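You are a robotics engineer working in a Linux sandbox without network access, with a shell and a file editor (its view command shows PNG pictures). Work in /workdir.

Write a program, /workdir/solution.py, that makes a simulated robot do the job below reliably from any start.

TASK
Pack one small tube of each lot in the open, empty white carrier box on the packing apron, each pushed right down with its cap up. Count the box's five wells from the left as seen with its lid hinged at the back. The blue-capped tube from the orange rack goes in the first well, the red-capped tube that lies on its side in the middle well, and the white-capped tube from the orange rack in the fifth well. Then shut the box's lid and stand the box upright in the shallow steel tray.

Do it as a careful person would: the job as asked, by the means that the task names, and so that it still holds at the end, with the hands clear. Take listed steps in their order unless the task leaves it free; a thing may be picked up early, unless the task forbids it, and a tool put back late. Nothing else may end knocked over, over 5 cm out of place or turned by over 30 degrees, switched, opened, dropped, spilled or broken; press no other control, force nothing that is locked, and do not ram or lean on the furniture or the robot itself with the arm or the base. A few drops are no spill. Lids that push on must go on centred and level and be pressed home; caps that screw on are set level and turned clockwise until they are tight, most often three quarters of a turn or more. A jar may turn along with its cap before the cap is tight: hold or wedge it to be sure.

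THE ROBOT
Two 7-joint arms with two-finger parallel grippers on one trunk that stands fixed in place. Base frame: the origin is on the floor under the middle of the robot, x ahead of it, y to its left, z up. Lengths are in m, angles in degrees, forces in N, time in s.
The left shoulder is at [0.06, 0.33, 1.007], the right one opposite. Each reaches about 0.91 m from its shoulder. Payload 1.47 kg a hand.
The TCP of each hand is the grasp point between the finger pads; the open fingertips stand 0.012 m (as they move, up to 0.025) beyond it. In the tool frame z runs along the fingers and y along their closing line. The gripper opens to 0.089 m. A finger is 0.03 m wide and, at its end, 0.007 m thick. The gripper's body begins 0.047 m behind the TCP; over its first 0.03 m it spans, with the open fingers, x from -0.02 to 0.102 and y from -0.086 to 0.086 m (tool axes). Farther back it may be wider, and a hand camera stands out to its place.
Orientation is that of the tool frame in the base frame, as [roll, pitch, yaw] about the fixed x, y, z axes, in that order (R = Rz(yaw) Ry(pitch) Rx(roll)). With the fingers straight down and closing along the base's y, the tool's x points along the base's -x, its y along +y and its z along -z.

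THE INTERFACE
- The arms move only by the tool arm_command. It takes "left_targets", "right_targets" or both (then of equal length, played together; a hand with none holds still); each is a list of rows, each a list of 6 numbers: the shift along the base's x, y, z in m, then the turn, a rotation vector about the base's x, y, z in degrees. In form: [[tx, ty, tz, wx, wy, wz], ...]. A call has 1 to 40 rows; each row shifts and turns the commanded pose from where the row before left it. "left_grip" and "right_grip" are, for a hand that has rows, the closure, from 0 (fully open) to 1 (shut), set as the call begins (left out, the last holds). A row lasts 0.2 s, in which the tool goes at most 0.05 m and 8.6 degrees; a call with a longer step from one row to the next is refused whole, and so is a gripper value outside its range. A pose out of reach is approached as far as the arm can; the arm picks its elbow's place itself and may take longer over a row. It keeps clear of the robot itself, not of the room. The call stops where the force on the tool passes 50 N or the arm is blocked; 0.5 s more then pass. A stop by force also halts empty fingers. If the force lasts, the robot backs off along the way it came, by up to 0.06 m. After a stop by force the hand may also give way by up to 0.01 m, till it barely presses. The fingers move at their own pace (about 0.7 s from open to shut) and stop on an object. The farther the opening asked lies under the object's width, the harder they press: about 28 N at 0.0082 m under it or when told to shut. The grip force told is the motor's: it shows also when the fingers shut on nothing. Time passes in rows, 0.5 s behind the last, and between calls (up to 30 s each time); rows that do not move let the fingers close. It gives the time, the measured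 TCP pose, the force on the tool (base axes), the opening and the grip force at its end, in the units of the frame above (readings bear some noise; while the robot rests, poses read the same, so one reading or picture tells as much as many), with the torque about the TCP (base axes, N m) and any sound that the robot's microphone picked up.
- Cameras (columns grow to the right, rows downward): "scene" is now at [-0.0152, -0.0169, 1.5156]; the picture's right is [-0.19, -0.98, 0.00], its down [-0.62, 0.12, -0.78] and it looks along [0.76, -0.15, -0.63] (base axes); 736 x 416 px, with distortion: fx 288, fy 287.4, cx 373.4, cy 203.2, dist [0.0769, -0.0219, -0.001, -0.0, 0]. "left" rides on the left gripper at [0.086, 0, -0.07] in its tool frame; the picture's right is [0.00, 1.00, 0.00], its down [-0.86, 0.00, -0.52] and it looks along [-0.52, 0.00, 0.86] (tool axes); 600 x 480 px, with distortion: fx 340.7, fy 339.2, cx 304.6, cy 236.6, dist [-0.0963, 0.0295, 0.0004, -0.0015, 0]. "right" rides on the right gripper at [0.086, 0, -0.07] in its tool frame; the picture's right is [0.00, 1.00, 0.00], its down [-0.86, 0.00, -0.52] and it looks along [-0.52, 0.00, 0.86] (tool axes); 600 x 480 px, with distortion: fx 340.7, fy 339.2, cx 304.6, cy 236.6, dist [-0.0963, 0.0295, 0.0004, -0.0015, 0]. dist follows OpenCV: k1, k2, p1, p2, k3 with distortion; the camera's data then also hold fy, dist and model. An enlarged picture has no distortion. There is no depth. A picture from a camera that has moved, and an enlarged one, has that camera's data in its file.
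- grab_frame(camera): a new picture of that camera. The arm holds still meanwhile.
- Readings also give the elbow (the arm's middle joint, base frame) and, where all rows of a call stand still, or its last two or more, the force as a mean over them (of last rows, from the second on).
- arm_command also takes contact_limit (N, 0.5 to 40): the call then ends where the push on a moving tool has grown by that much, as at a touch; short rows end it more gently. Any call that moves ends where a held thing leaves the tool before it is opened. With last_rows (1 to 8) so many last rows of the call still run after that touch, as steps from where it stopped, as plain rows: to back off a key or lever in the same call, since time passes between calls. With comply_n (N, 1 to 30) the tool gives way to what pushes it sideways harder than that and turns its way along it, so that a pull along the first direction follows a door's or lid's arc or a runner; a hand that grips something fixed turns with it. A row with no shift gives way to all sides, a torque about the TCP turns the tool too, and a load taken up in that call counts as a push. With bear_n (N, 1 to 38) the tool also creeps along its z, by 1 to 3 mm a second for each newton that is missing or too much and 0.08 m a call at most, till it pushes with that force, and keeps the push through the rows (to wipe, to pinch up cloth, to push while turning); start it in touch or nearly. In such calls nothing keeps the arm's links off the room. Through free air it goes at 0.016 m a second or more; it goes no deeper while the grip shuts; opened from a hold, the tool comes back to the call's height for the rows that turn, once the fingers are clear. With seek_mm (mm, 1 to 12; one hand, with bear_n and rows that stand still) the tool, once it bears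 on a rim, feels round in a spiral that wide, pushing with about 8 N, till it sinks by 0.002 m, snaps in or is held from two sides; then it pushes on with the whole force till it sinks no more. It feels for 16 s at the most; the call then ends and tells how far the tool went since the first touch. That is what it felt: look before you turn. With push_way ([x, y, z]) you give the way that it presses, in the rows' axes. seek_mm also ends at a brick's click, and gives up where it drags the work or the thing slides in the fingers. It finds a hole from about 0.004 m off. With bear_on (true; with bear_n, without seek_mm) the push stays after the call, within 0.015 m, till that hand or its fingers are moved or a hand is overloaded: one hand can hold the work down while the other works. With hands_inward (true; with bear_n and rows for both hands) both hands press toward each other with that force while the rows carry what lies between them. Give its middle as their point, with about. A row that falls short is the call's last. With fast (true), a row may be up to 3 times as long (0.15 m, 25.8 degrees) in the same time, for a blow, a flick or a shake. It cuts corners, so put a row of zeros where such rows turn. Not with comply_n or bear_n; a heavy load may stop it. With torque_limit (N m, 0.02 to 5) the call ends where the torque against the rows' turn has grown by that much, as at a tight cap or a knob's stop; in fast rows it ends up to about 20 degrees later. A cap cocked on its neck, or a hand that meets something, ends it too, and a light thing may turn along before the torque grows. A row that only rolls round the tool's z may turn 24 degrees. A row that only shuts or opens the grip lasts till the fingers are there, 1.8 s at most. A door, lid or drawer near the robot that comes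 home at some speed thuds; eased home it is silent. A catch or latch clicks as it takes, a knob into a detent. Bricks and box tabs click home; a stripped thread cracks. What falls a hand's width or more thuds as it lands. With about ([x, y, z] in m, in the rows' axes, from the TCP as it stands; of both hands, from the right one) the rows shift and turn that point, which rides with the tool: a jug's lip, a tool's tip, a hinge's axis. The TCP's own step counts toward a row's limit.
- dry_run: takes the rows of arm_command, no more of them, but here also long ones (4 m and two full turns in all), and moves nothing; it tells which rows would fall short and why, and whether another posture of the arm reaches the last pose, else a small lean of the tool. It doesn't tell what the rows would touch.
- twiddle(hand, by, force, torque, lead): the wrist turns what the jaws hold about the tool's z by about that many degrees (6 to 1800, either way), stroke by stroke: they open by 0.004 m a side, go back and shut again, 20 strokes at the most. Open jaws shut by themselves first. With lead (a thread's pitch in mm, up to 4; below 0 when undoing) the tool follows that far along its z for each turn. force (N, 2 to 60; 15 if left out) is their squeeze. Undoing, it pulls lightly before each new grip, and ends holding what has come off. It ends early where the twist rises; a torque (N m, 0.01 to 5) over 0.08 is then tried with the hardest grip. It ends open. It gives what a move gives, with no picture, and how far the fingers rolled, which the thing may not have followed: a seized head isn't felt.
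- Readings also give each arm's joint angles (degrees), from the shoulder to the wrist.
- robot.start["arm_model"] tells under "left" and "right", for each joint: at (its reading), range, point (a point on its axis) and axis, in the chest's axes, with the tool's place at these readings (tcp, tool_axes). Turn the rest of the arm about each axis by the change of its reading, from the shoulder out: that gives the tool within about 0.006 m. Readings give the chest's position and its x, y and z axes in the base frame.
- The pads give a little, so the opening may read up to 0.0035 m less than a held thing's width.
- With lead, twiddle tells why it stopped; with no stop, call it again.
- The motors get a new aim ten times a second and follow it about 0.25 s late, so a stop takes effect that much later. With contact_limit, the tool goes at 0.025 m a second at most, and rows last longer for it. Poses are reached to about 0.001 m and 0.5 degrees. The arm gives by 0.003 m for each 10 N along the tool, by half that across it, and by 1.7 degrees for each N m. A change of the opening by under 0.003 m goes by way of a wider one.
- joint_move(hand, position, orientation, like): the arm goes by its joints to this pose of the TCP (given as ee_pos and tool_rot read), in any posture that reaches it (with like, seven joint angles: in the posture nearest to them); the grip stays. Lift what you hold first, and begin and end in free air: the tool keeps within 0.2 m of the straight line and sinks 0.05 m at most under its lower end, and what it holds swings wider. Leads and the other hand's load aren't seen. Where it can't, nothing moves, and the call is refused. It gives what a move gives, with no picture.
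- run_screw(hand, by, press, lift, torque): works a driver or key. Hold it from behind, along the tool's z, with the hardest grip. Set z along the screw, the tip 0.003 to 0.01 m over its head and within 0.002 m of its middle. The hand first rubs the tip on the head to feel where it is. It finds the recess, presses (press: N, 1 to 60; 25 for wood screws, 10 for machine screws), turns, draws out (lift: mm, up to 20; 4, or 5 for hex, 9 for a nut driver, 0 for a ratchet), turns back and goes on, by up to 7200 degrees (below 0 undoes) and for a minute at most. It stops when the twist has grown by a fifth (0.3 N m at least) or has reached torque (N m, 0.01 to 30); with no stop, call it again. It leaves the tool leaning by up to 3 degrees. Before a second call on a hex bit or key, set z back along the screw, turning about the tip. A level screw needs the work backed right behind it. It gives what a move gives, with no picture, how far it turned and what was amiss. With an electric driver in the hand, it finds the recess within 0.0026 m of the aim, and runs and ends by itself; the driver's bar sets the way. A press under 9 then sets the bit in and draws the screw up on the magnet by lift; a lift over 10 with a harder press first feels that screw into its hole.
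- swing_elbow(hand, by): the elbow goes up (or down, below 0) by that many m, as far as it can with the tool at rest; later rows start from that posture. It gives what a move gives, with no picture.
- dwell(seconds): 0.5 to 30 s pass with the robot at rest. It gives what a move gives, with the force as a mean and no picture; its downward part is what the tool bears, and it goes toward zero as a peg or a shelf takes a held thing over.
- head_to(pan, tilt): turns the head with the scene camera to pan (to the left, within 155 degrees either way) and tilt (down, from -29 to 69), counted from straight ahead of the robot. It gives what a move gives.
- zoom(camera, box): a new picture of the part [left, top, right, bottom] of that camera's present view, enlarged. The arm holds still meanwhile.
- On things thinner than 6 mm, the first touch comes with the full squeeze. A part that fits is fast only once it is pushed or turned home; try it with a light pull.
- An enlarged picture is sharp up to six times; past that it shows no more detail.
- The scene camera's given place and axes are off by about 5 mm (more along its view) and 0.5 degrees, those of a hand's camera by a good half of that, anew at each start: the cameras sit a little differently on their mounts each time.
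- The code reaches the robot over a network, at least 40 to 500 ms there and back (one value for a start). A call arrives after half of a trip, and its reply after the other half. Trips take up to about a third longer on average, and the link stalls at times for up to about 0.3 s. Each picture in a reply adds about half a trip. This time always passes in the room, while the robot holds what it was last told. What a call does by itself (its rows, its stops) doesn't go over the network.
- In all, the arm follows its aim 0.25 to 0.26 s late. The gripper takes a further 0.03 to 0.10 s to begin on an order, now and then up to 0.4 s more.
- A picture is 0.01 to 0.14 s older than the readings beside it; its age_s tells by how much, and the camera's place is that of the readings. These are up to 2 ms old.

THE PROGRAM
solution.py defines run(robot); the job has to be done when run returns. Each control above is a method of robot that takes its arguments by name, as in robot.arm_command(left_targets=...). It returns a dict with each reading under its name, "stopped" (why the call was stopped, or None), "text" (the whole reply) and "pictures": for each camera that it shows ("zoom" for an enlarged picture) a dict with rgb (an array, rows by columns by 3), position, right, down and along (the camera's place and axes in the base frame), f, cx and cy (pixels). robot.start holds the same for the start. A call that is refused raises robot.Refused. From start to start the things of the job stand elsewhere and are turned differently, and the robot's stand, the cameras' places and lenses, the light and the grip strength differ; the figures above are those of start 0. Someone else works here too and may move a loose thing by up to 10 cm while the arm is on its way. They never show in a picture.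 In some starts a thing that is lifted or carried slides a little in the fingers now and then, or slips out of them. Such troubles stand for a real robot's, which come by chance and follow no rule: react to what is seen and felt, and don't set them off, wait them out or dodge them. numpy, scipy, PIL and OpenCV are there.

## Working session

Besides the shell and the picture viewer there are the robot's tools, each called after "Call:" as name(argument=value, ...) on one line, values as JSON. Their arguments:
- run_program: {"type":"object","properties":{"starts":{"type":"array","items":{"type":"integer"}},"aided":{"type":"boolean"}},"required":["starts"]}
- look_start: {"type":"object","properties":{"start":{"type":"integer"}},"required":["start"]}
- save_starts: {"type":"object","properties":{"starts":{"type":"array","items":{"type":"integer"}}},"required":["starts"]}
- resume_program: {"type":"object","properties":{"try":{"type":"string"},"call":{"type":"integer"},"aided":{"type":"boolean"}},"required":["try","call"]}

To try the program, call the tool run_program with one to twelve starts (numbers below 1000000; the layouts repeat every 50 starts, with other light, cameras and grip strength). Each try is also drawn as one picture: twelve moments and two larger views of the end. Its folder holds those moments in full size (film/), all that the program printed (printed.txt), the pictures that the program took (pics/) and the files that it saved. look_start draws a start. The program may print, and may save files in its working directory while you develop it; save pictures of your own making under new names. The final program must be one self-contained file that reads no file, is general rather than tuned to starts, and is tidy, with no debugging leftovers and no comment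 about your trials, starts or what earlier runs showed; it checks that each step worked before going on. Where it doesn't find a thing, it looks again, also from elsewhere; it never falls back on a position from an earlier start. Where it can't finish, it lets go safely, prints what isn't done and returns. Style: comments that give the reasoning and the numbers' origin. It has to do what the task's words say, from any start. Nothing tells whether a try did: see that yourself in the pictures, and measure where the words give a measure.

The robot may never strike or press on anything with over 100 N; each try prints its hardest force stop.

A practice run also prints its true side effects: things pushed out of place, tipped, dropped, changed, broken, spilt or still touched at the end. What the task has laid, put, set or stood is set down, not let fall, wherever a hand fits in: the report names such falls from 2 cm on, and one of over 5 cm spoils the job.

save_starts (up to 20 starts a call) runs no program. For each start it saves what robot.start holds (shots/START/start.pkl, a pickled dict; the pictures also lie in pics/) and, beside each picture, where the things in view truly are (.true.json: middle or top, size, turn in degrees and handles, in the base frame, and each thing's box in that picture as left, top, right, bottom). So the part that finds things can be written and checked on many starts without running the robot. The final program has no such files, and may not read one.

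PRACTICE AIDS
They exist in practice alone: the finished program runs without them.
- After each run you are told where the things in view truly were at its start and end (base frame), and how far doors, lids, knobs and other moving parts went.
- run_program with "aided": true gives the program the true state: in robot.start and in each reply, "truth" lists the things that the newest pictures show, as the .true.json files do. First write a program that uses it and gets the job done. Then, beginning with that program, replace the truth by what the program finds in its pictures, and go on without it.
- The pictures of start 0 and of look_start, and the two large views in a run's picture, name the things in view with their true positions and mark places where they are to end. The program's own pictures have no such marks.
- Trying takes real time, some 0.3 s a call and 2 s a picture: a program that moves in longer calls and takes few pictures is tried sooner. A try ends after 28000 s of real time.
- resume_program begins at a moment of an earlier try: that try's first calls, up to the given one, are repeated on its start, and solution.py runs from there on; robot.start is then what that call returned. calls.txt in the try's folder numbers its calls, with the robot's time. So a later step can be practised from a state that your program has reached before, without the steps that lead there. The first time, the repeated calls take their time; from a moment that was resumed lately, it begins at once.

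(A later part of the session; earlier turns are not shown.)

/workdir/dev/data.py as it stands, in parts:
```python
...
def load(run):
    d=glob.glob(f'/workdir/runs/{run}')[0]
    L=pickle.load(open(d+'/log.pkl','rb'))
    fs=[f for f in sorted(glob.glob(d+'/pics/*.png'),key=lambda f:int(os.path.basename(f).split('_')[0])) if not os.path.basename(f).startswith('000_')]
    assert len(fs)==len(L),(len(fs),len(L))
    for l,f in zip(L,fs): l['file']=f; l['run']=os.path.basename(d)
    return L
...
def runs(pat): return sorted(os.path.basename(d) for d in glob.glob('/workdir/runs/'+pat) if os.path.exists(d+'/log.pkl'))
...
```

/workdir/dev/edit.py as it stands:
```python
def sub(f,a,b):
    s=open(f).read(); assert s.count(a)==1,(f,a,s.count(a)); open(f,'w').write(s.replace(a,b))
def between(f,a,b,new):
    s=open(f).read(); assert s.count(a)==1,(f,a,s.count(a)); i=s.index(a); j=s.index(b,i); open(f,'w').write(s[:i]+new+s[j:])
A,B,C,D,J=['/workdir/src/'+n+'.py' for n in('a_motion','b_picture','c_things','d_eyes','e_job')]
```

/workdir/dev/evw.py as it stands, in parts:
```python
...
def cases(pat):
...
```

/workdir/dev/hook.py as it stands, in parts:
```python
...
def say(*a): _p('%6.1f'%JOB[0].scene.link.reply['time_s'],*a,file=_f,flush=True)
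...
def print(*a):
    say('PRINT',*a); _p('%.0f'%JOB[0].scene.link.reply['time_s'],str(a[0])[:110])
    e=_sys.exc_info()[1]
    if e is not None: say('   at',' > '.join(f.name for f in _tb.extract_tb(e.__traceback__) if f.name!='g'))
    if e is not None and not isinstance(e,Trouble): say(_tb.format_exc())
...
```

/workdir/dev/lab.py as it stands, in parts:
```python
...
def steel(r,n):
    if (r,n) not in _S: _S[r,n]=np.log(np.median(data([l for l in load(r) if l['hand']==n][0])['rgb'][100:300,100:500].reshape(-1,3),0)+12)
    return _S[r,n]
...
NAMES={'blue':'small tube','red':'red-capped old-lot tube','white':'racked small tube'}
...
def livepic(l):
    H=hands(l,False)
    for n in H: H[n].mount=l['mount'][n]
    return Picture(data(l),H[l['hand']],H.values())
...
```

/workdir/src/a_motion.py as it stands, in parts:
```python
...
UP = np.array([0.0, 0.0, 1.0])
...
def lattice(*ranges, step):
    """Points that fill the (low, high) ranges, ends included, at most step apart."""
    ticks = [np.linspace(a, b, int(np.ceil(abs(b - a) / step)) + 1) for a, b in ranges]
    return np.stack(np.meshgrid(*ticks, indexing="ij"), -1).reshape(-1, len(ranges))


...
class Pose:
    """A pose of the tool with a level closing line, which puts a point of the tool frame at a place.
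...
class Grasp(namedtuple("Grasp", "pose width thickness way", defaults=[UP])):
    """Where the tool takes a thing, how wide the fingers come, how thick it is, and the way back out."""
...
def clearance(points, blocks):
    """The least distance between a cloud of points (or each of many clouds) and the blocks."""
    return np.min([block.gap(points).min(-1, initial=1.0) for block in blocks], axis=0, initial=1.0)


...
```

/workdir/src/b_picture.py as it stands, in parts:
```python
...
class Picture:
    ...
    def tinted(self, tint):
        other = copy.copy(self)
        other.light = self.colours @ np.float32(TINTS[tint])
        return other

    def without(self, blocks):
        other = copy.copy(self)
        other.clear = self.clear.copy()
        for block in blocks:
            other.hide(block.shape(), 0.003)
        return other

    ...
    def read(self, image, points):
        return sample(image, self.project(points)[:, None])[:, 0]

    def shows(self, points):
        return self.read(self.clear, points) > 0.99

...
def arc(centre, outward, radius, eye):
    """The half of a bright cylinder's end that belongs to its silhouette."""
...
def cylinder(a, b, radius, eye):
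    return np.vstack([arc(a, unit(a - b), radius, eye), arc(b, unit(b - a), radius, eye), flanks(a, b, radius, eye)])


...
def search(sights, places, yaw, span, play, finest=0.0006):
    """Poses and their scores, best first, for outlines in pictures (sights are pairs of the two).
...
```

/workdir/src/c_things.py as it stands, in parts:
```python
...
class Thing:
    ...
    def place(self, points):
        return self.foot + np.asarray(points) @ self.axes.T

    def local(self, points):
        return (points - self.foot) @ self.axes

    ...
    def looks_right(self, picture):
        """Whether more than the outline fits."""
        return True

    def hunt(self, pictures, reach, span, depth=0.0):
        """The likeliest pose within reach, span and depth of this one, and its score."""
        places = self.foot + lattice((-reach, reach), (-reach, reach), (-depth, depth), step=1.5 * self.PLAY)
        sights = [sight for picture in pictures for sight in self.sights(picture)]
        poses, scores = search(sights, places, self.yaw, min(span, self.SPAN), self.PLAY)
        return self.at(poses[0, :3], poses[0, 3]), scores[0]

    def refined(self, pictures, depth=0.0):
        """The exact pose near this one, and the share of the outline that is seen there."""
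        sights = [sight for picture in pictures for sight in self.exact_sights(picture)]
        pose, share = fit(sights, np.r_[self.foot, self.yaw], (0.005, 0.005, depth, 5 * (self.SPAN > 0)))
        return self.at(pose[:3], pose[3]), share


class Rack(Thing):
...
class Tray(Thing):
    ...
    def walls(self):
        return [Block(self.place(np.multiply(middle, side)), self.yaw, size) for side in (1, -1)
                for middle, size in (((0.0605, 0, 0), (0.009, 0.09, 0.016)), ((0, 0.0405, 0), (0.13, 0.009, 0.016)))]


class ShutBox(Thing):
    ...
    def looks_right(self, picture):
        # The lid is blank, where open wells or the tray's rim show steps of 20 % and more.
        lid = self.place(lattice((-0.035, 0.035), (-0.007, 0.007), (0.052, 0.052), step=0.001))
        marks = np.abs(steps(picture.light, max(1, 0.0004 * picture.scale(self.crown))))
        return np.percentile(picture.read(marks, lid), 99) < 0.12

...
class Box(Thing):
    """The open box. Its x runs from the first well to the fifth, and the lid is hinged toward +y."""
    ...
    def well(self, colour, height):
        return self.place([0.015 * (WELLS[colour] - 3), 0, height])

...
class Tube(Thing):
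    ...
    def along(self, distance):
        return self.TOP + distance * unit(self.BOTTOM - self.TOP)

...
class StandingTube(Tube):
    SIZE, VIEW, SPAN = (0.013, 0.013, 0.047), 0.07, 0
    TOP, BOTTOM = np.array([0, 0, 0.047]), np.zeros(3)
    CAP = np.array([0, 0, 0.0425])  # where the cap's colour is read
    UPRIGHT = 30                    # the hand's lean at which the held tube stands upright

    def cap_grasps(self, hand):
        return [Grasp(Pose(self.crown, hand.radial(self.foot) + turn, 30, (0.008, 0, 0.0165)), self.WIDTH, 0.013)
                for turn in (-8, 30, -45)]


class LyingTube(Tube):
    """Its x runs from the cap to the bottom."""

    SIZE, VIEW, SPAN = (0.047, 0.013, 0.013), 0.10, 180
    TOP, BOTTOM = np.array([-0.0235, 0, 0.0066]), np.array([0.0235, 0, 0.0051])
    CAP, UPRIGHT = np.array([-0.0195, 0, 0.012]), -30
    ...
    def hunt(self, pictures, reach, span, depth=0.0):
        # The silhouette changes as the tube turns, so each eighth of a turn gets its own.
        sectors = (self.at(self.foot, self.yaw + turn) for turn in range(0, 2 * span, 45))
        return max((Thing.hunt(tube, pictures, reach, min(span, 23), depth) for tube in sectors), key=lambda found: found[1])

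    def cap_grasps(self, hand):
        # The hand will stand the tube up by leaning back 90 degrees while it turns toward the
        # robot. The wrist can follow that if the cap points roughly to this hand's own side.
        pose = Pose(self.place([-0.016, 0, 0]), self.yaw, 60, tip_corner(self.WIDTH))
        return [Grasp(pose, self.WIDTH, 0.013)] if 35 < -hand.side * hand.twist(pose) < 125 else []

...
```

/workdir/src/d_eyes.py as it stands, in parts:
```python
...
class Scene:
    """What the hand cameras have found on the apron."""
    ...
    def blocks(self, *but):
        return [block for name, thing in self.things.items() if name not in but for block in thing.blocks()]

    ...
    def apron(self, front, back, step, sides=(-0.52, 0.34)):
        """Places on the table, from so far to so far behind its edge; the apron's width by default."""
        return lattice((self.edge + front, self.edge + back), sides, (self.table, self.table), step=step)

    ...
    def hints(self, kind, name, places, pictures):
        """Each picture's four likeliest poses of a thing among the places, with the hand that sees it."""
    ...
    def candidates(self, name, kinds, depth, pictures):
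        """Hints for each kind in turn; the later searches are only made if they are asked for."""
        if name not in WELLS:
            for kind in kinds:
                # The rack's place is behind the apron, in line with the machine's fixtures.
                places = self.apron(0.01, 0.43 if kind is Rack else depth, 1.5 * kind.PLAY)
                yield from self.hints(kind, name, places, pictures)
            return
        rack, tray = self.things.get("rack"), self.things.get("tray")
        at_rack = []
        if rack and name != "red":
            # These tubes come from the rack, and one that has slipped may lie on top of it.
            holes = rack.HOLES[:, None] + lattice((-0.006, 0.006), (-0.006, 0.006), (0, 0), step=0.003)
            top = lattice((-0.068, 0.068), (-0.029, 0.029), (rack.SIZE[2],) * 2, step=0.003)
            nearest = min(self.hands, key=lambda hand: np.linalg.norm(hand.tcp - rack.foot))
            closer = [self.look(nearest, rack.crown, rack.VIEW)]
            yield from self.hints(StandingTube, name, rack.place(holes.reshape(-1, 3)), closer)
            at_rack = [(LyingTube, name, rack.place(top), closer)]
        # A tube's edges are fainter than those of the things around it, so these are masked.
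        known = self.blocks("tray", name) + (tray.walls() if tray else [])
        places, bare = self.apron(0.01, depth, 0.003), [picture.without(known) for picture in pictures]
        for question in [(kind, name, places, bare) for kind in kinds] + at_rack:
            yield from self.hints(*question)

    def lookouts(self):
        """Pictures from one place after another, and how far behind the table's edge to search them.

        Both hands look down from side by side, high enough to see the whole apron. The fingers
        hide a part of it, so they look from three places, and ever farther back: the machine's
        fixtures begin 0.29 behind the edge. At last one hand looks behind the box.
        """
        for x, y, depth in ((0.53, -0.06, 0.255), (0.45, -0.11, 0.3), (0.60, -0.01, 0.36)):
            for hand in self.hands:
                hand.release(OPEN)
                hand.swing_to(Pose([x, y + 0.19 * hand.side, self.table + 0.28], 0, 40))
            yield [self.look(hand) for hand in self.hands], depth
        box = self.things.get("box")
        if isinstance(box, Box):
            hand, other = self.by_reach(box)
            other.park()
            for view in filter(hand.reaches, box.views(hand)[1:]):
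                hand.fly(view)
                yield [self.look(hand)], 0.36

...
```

View /tmp/m.png

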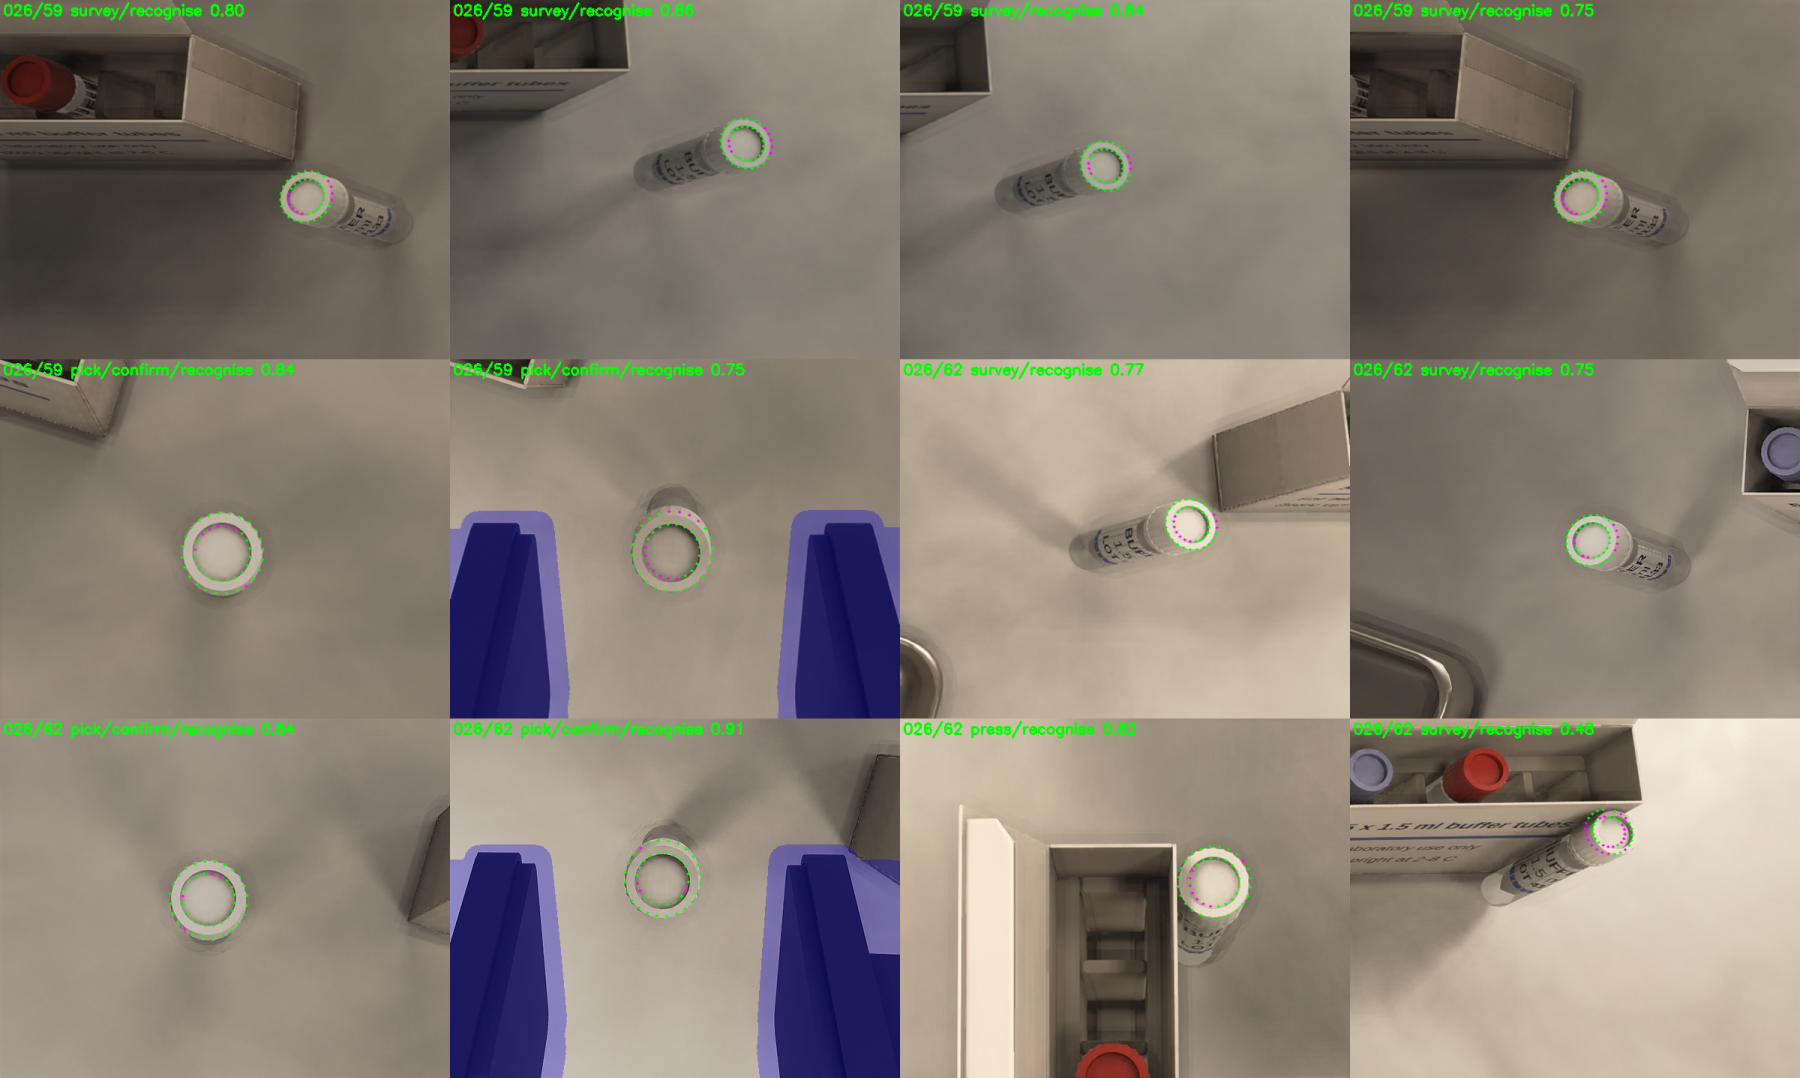

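```bash
cd /workdir; cat > dev/evw2.py <<'E'
import sys; sys.argv=sys.argv[:1]+sys.argv[1:]
__name__='x'; exec(open('/workdir/dev/evw.py').read())
import re
def sg(e,s): e=e.copy(); e[:,6]=s; return e
def mk(f):
    class K(StandingTube):
        def sights(self,p): return [(p.tinted('white'),np.vstack(f(self,self.local(p.eye))))]
    return K
top=lambda s,e,r=0.0063:arc(s.TOP,UP,r,e)
near=lambda s,e:arc(s.TOP,-UP,0.0063,e)
V=dict(old=StandingTube,
 v1=mk(lambda s,e:[sg(cylinder(s.TOP,s.along(0.0083),0.0063,e),0)]),
 v3=mk(lambda s,e:[sg(top(s,e),0),sg(near(s,e),0),sg(top(s,e,0.0043),-1)]),
 v4=mk(lambda s,e:[sg(cylinder(s.TOP,s.along(0.0083),0.0063,e),0),sg(top(s,e,0.0043),-1)]),
 v5=mk(lambda s,e:[top(s,e),near(s,e),sg(top(s,e,0.0043),-1)]))
res={}
for r,k,l,p,t,where in cases(sys.argv[1]):
    depth=0 if l['mount'][l['hand']].any() else 0.012
    for n,K in V.items():
        f,s=K(t.foot,0,'white').hunt([p],0.012,0,depth)[0].refined([p],depth)
        res.setdefault((where,n),[]).append((s,1000*np.linalg.norm((f.foot-t.foot)[:2])*(depth==0)))
n=0
for r in runs('026_start62'):
    L=load(r)
    for ln in open(f'/workdir/runs/{r}/say.txt'):
        m=re.search(r'#(\d+) survey/recognise StandingTube white (\[.*?\])',ln)
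        if not m: continue
        l=L[int(m[1])]; foot=np.array(eval(m[2]))
        if min(np.linalg.norm(foot[:2]-l['T'][x]['centre'][:2]) for x in NAMES.values())<0.03: continue
        n+=1
        if n>70: break
        p=livepic(l)
        for nm,K in V.items():
            f,s=K(foot,0,'white').hunt([p],0.012,0)[0].refined([p]); res.setdefault(('neg',nm),[]).append((s*f.looks_right(p),0))
for k,v in sorted(res.items()):
    v=np.array(v); s=np.sort(v[:,0]); print(k,len(v),'share',s[-8:] if k[0]=='neg' else s[:14],'med %.2f'%np.median(s),'err',np.sort(v[:,1])[-3:])
E
time python3 dev/evw2.py '026_*'
```

```text
('neg', 'old') 70 share [0.36 0.36 0.39 0.41 0.43 0.48 0.52 0.52] med 0.11 err [0. 0. 0.]
('neg', 'v1') 70 share [0.45 0.45 0.48 0.5  0.5  0.53 0.55 0.59] med 0.12 err [0. 0. 0.]
('neg', 'v3') 70 share [0.4  0.4  0.4  0.4  0.4  0.43 0.5  0.5 ] med 0.18 err [0. 0. 0.]
('neg', 'v4') 70 share [0.36 0.38 0.4  0.41 0.42 0.43 0.43 0.45] med 0.14 err [0. 0. 0.]
('neg', 'v5') 70 share [0.31 0.31 0.33 0.33 0.33 0.33 0.36 0.45] med 0.10 err [0. 0. 0.]
('rack', 'old') 46 share [0.82 0.84 0.86 0.93 0.95 0.95 0.95 0.95 0.95 0.95 0.95 0.95 0.98 0.98] med 1.00 err [1.25 1.27 1.32]
('rack', 'v1') 46 share [0.82 0.84 0.84 0.95 0.95 0.95 0.95 0.95 0.95 0.95 0.95 0.98 0.98 0.98] med 1.00 err [1.25 1.27 1.32]
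('rack', 'v3') 46 share [0.6  0.64 0.71 0.79 0.79 0.79 0.81 0.81 0.81 0.81 0.83 0.83 0.83 0.83] med 0.90 err [1.38 1.43 1.73]
('rack', 'v4') 46 share [0.76 0.78 0.84 0.84 0.84 0.86 0.86 0.86 0.86 0.86 0.88 0.88 0.9  0.9 ] med 0.94 err [1.26 1.32 1.33]
('rack', 'v5') 46 share [0.6  0.62 0.64 0.71 0.79 0.79 0.79 0.81 0.81 0.83 0.83 0.83 0.83 0.83] med 0.90 err [1.38 1.43 1.73]
('steel', 'old') 18 share [0.32 0.32 0.36 0.36 0.45 0.45 0.55 0.55 0.55 0.7  0.84 0.93 0.93 0.93] med 0.62 err [3.75 6.09 6.1 ]
('steel', 'v1') 18 share [0.5  0.59 0.59 0.59 0.61 0.61 0.7  0.8  0.8  0.89 0.89 0.93 0.95 0.95] med 0.84 err [13.29 15.42 15.72]
('steel', 'v3') 18 share [0.74 0.74 0.76 0.79 0.79 0.81 0.81 0.81 0.81 0.81 0.83 0.83 0.83 0.83] med 0.81 err [1.95 2.04 2.08]
('steel', 'v4') 18 share [0.69 0.71 0.71 0.71 0.72 0.74 0.76 0.78 0.81 0.84 0.84 0.84 0.88 0.93] med 0.83 err [2.01 2.11 2.13]
('steel', 'v5') 18 share [0.64 0.71 0.74 0.74 0.76 0.76 0.76 0.76 0.76 0.81 0.81 0.83 0.83 0.83] med 0.79 err [1.96 2.05 2.09]
('well', 'old') 10 share [0.91 0.91 0.91 0.95 0.95 0.95 0.98 0.98 1.   1.  ] med 0.95 err [0.66 0.68 0.83]
('well', 'v1') 10 share [0.89 0.93 0.93 0.93 0.98 0.98 0.98 0.98 1.   1.  ] med 0.98 err [0.66 0.68 0.83]
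('well', 'v3') 10 share [0.83 0.86 0.86 0.86 0.9  0.9  0.93 0.95 0.98 1.  ] med 0.90 err [0.83 0.98 1.27]
('well', 'v4') 10 share [0.81 0.83 0.84 0.86 0.93 0.95 0.95 0.97 0.97 1.  ] med 0.94 err [0.62 0.71 0.9 ]
('well', 'v5') 10 share [0.83 0.86 0.86 0.86 0.9  0.9  0.93 0.98 0.98 1.  ] med 0.90 err [0.83 0.98 1.27]
real	4m32.605s
user	4m0.578s
sys	0m30.931s
```

```bash
cd /workdir; cat > /tmp/e.py <<'E'
exec(open('/workdir/dev/edit.py').read())
sub(C,'''    UPRIGHT = 30                    # the hand's lean at which the held tube stands upright
''','''    UPRIGHT = 30                    # the hand's lean at which the held tube stands upright

    def sights(self, picture):
        tinted, cap = super().sights(picture)[0]
        if self.name == "white":
            # Its shaded side can be darker than the steel. The far wall of the recess in its top,
            # which is always dark, then tells it from other round things.
            recess = arc(self.TOP, UP, 0.0043, self.local(picture.eye))
            cap[:, 6], recess[:, 6] = 0, -1
            cap = np.vstack([cap, recess])
        return [(tinted, cap)]
''')
between(D,"        # A tube's edges are fainter than those","    def lookouts",'''        known, places = self.blocks("tray", name) + (tray.walls() if tray else []), self.apron(0.01, depth, 0.003)
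        places = places[clearance(places[:, None], known) > 0.002] if known else places
        # A lying tube's edges are fainter than those of the things around it, so these are masked.
        yield from self.hints(LyingTube, name, places, [picture.without(known) for picture in pictures])
        yield from self.hints(StandingTube, name, places, pictures)
        if closer:
            yield from self.hints(LyingTube, name, rack.place(top), closer)

''')
sub(D,'''        rack, tray = self.things.get("rack"), self.things.get("tray")
        at_rack = []
''','''        rack, tray, closer = self.things.get("rack"), self.things.get("tray"), None
''')
sub(D,"            at_rack = [(LyingTube, name, rack.place(top), closer)]\n","")
E
python3 /tmp/e.py; grep -n "survey/recognise LyingTube" runs/026_start59/say.txt runs/026_start62/say.txt runs/024_start13/say.txt | grep "tilt [01] " | awk '$0 ~ /share 0.[6-9]/' | cut -c1-190 | head; cat > /tmp/o.py <<'E'
exec(open('/workdir/dev/lab.py').read())
exec(compile(open('/workdir/src/d_eyes.py').read(),'d','exec'))
for r,t0,t1 in(('026_start62',716,903),('026_start62',530,600),('026_start59',356,420)):
  L=load(r)
  for k,l in enumerate(L):
    if t0<l['rep']['time_s']<t1 and 'lookouts' in l['tag']:
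        p=livepic(l); s=Scene(None,[]); s.edge=0.459; s.table=l['table']; T=L[k+3]['T']
        for n,K,tn in(('box',Box,'carrier box'),('tray',Tray,'steel tray'),('rack',Rack,'tube rack')): s.things[n]=K(np.r_[T[tn]['centre'][:2],s.table],T[tn]['yaw'],n)
        known=s.blocks('tray')+s.things['tray'].walls(); places=s.apron(0.01,0.3,0.003); places=places[clearance(places[:,None],known)>0.002]
        t=time.time(); h=s.hints(StandingTube,'white',places,[p])
        w=np.array(T['racked small tube']['centre'])
        print(r,k,p.shows((w+[0,0,.023])[None]),[int(1000*np.linalg.norm(x.foot[:2]-w[:2])) for _,x in h],'%.1fs'%(time.time()-t))
L=load('026_start62')
for k in(137,138,139,140):
    b=L[138]['things']['box']; b=Box(b[1],b[2],'box'); p=livepic(L[k])
    print(k,[round(StandingTube(b.well('white',h),0,'white').hunt([p],0.003,0)[0].refined([p])[1],2) for h in(0.002,0.009,0.016)])
E
python3 /tmp/o.py
```

```text
runs/026_start62/say.txt:217: 731.7    #161 survey/recognise LyingTube white [0.73, -0.207, 0.843] 91 share 0.60 looks False n1 err [120.46 -12.52] -139.9 tilt 1 z 0.844
runs/024_start13/say.txt:61: 162.3    #41 survey/recognise LyingTube blue [0.695, -0.228, 0.82] 113 share 0.67 looks True n1 err [  7.99 -17.62] -155.5 tilt 0 z 0.843
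026_start62 141 [False] [367, 21, 118, 213] 0.2s
026_start62 142 [ True] [158, 137, 119, 349] 0.2s
026_start62 163 [ True] [162, 148, 19, 138] 0.1s
026_start62 164 [ True] [147, 130, 136, 130] 0.1s
026_start62 183 [False] [172, 127, 177, 371] 0.1s
026_start62 184 [ True] [144, 177, 313, 348] 0.1s
026_start62 207 [ True] [141, 133, 128, 129] 0.1s
026_start62 223 [ True] [124, 66, 140, 142] 0.1s
026_start62 233 [ True] [116, 133, 7, 151] 0.1s
026_start62 246 [ True] [125, 183, 251, 141] 0.1s
026_start62 98 [ True] [260, 14, 151, 160] 0.1s
026_start62 99 [ True] [250, 126, 457, 186] 0.1s
026_start59 47 [ True] [253, 14, 156, 175] 0.1s
026_start59 48 [ True] [193, 125, 464, 18] 0.1s
137 [np.float64(0.31), np.float64(0.34), np.float64(0.36)]
138 [np.float64(0.38), np.float64(0.29), np.float64(0.4)]
139 [np.float64(0.4), np.float64(0.31), np.float64(0.36)]
140 [np.float64(0.28), np.float64(0.31), np.float64(0.34)]
```

```bash
cd /workdir; cat > /tmp/o.py <<'E'
exec(open('/workdir/dev/lab.py').read())
exec(compile(open('/workdir/src/d_eyes.py').read(),'d','exec'))
def sg(e,s): e=e.copy(); e[:,6]=s; return e
def mk(f):
    class K(StandingTube):
        def sights(self,p): return [(p.tinted('white'),np.vstack(f(self,self.local(p.eye))))]
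    return K
top=lambda s,e,r=0.0063:arc(s.TOP,UP,r,e)
near=lambda s,e:arc(s.TOP,-UP,0.0063,e)
V=dict(old=mk(lambda s,e:[cylinder(s.TOP,s.along(0.0083),0.0063,e)]), ring=mk(lambda s,e:[top(s,e),near(s,e)]), v5=mk(lambda s,e:[top(s,e),near(s,e),sg(top(s,e,0.0043),-1)]))
for r,t0,t1 in(('026_start62',716,903),('026_start62',530,600),('026_start59',356,420)):
  L=load(r)
  for k,l in enumerate(L):
    if t0<l['rep']['time_s']<t1 and 'lookouts' in l['tag']:
        p=livepic(l); s=Scene(None,[]); s.edge=0.459; s.table=l['table']; T=L[k+3]['T']
        for n,K,tn in(('box',Box,'carrier box'),('tray',Tray,'steel tray'),('rack',Rack,'tube rack')): s.things[n]=K(np.r_[T[tn]['centre'][:2],s.table],T[tn]['yaw'],n)
        known=s.blocks('tray')+s.things['tray'].walls(); places=s.apron(0.01,0.3,0.003); places=places[clearance(places[:,None],known)>0.002]
        w=np.array(T['racked small tube']['centre']); out=''
        for n,K in V.items():
            for q in (p,p.without(known)):
                d=[1000*np.linalg.norm(x.foot[:2]-w[:2]) for _,x in s.hints(K,'white',places,[q])]
                out+=' %s'%next((f'{i}({x:.0f})' for i,x in enumerate(d) if x<12),'-')
            out+=' |'
        print(r,k,p.shows((w+[0,0,.023])[None]),out)
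E
python3 /tmp/o.py
```

```text
026_start62 141 [False]  - - | - - | - - |
026_start62 142 [ True]  0(1) - | 0(1) - | 1(1) - |
026_start62 163 [ True]  - - | - - | - - |
026_start62 164 [ True]  0(1) - | 0(1) - | 0(4) - |
026_start62 183 [False]  - - | - - | - - |
026_start62 184 [ True]  - - | 0(1) 0(1) | 0(1) 1(1) |
026_start62 207 [ True]  - - | - - | - - |
026_start62 223 [ True]  - - | 2(1) - | 0(4) - |
026_start62 233 [ True]  - - | - - | 0(2) - |
026_start62 246 [ True]  - - | 2(1) 2(1) | 2(1) - |
026_start62 98 [ True]  0(4) 2(1) | 0(3) 0(1) | 1(1) 0(1) |
026_start62 99 [ True]  0(3) 0(4) | 0(3) 0(3) | 1(4) 0(1) |
026_start59 47 [ True]  - 1(5) | - 0(2) | - - |
026_start59 48 [ True]  0(2) 0(2) | 0(2) 0(2) | 0(2) 0(2) |
```

```bash
cd /workdir; cat > /tmp/e.py <<'E'
exec(open('/workdir/dev/edit.py').read())
between(C,'''    def sights(self, picture):
        tinted, cap = super().sights(picture)[0]
        if self.name == "white":''',"    def cap_grasps(self, hand):\n        return [Grasp(Pose(self.crown",'''    # A white cap's shaded side can be darker than the steel. So it is sought by its bright top, and
    # told from other round things by its silhouette and the dark far wall of the recess in that top.

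    def sights(self, picture):
        if self.name != "white":
            return super().sights(picture)
        halves = [arc(self.TOP, side * UP, 0.0063, self.local(picture.eye)) for side in (1, -1)]
        return [(picture.tinted("white"), np.vstack(halves))]

    def exact_sights(self, picture):
        tinted, cap = super().sights(picture)[0]
        if self.name == "white":
            recess = arc(self.TOP, UP, 0.0043, self.local(picture.eye))
            cap[:, 6], recess[:, 6] = 0, -1
            cap = np.vstack([cap, recess])
        return [(tinted, cap)]

''')
E
python3 /tmp/e.py; cat > /tmp/o.py <<'E'
__name__='x'; exec(open('/workdir/dev/evw.py').read())
exec(compile(open('/workdir/src/d_eyes.py').read(),'d','exec'))
res={}
for r,k,l,p,t,where in cases(sys.argv[1]):
    depth=0 if l['mount'][l['hand']].any() else 0.012
    f,s=t.hunt([p],0.012,0,depth)[0].refined([p],depth)
    res.setdefault((where,depth),[]).append((s*f.looks_right(p),1000*np.linalg.norm((f.foot-t.foot)[:2])))
    if s<0.7: print(r,k,where,s)
for k,v in sorted(res.items()):
    v=np.array(v); s=np.sort(v[:,0]); print(k,len(v),'share',s[:10],'med %.2f'%np.median(s),'err',np.sort(v[:,1])[-3:])
out=[]
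for r in runs(sys.argv[1]):
    for k,l in enumerate(load(r)):
        T=l['T'].get('racked small tube')
        if l['tag']=='survey/candidates' and T and T['centre'][2]==0.846 and 'rack' in l['things']:
            p=livepic(l); s=Scene(None,[]); rk=l['things']['rack']; rack=Rack(rk[1],rk[2],'rack')
            holes = rack.HOLES[:, None] + lattice((-0.006, 0.006), (-0.006, 0.006), (0, 0), step=0.003)
            d=[1000*np.linalg.norm(x.foot[:2]-T['centre'][:2]) for _,x in s.hints(StandingTube,'white',rack.place(holes.reshape(-1,3)),[p])]
            out.append(next((i for i,x in enumerate(d) if x<12),'-'))
print(*out)
E
(python3 /tmp/o.py '026_*' > /tmp/a.txt 2>&1 & python3 /tmp/o.py '02[45]_*' > /tmp/b.txt 2>&1; wait); cat /tmp/a.txt /tmp/b.txt
```

```text
026_start62 298 steel 0.6896551724137931
('rack', 0) 33 share [0.76 0.78 0.83 0.84 0.86 0.86 0.86 0.88 0.9  0.9 ] med 0.91 err [1.26 1.32 1.33]
('rack', 0.012) 13 share [0.74 0.9  0.9  0.93 0.95 0.95 0.97 0.97 0.98 1.  ] med 0.97 err [4.5  4.96 5.34]
('steel', 0) 18 share [0.69 0.71 0.71 0.72 0.72 0.74 0.78 0.81 0.83 0.83] med 0.83 err [2.01 2.11 2.13]
('well', 0) 10 share [0.81 0.84 0.86 0.88 0.9  0.93 0.95 0.97 0.97 1.  ] med 0.91 err [0.62 0.71 0.89]
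1 1 1 1 1 1 1 1 1 1 0 0 0 1 1 1 1 1 1 1 1 0 0 0 0 1 1 1 1
024_start14 50 rack 0.6551724137931034
('rack', 0) 44 share [0.66 0.74 0.79 0.83 0.84 0.84 0.84 0.86 0.88 0.88] med 0.93 err [0.86 1.75 1.9 ]
('rack', 0.012) 17 share [0.74 0.78 0.88 0.9  0.91 0.91 0.93 0.95 0.95 0.97] med 0.95 err [4.44 5.57 9.25]
('well', 0) 17 share [0.79 0.79 0.79 0.81 0.81 0.81 0.83 0.84 0.84 0.86] med 0.84 err [0.73 0.76 0.89]
1 1 1 1 1 1 1 1 1 1 0 0 0 0 1 1 1 1 1 1 0 1 1 0 0 1 1 1 1 0 1 1 0 0 0 1 1 0 1 1 1 1 1
```

```bash
cd /workdir; ls; ls dev src; wc -l src/*; cat dev/build.sh
```

```text
__pycache__
dev
p
pics
runs
say.txt
shots
solution.py
src
start0
summ.py
dev:
aided1.py
aided2.py
base.py
build.sh
calls.py
collect.py
data.py
edit.py
evh.py
evs.py
evt.py
evw.py
evw2.py
ex1.py
ex10.py
ex2.py
ex3.py
ex4.py
ex5.py
ex6.py
ex7.py
ex8.py
ex9.py
hook.py
kin.py
lab.py
m.sh
mock.py
mont.py
say.sh
slips.py
tri.py
tubes.py
why.py

src:
a_motion.py
b_picture.py
c_things.py
d_eyes.py
e_job.py
  468 src/a_motion.py
  245 src/b_picture.py
  245 src/c_things.py
  228 src/d_eyes.py
  472 src/e_job.py
 1658 total
#!/bin/bash
cd /workdir; cat src/[a-e]_*.py "$@" > solution.py; python3 -m py_compile solution.py && wc -l solution.py
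```

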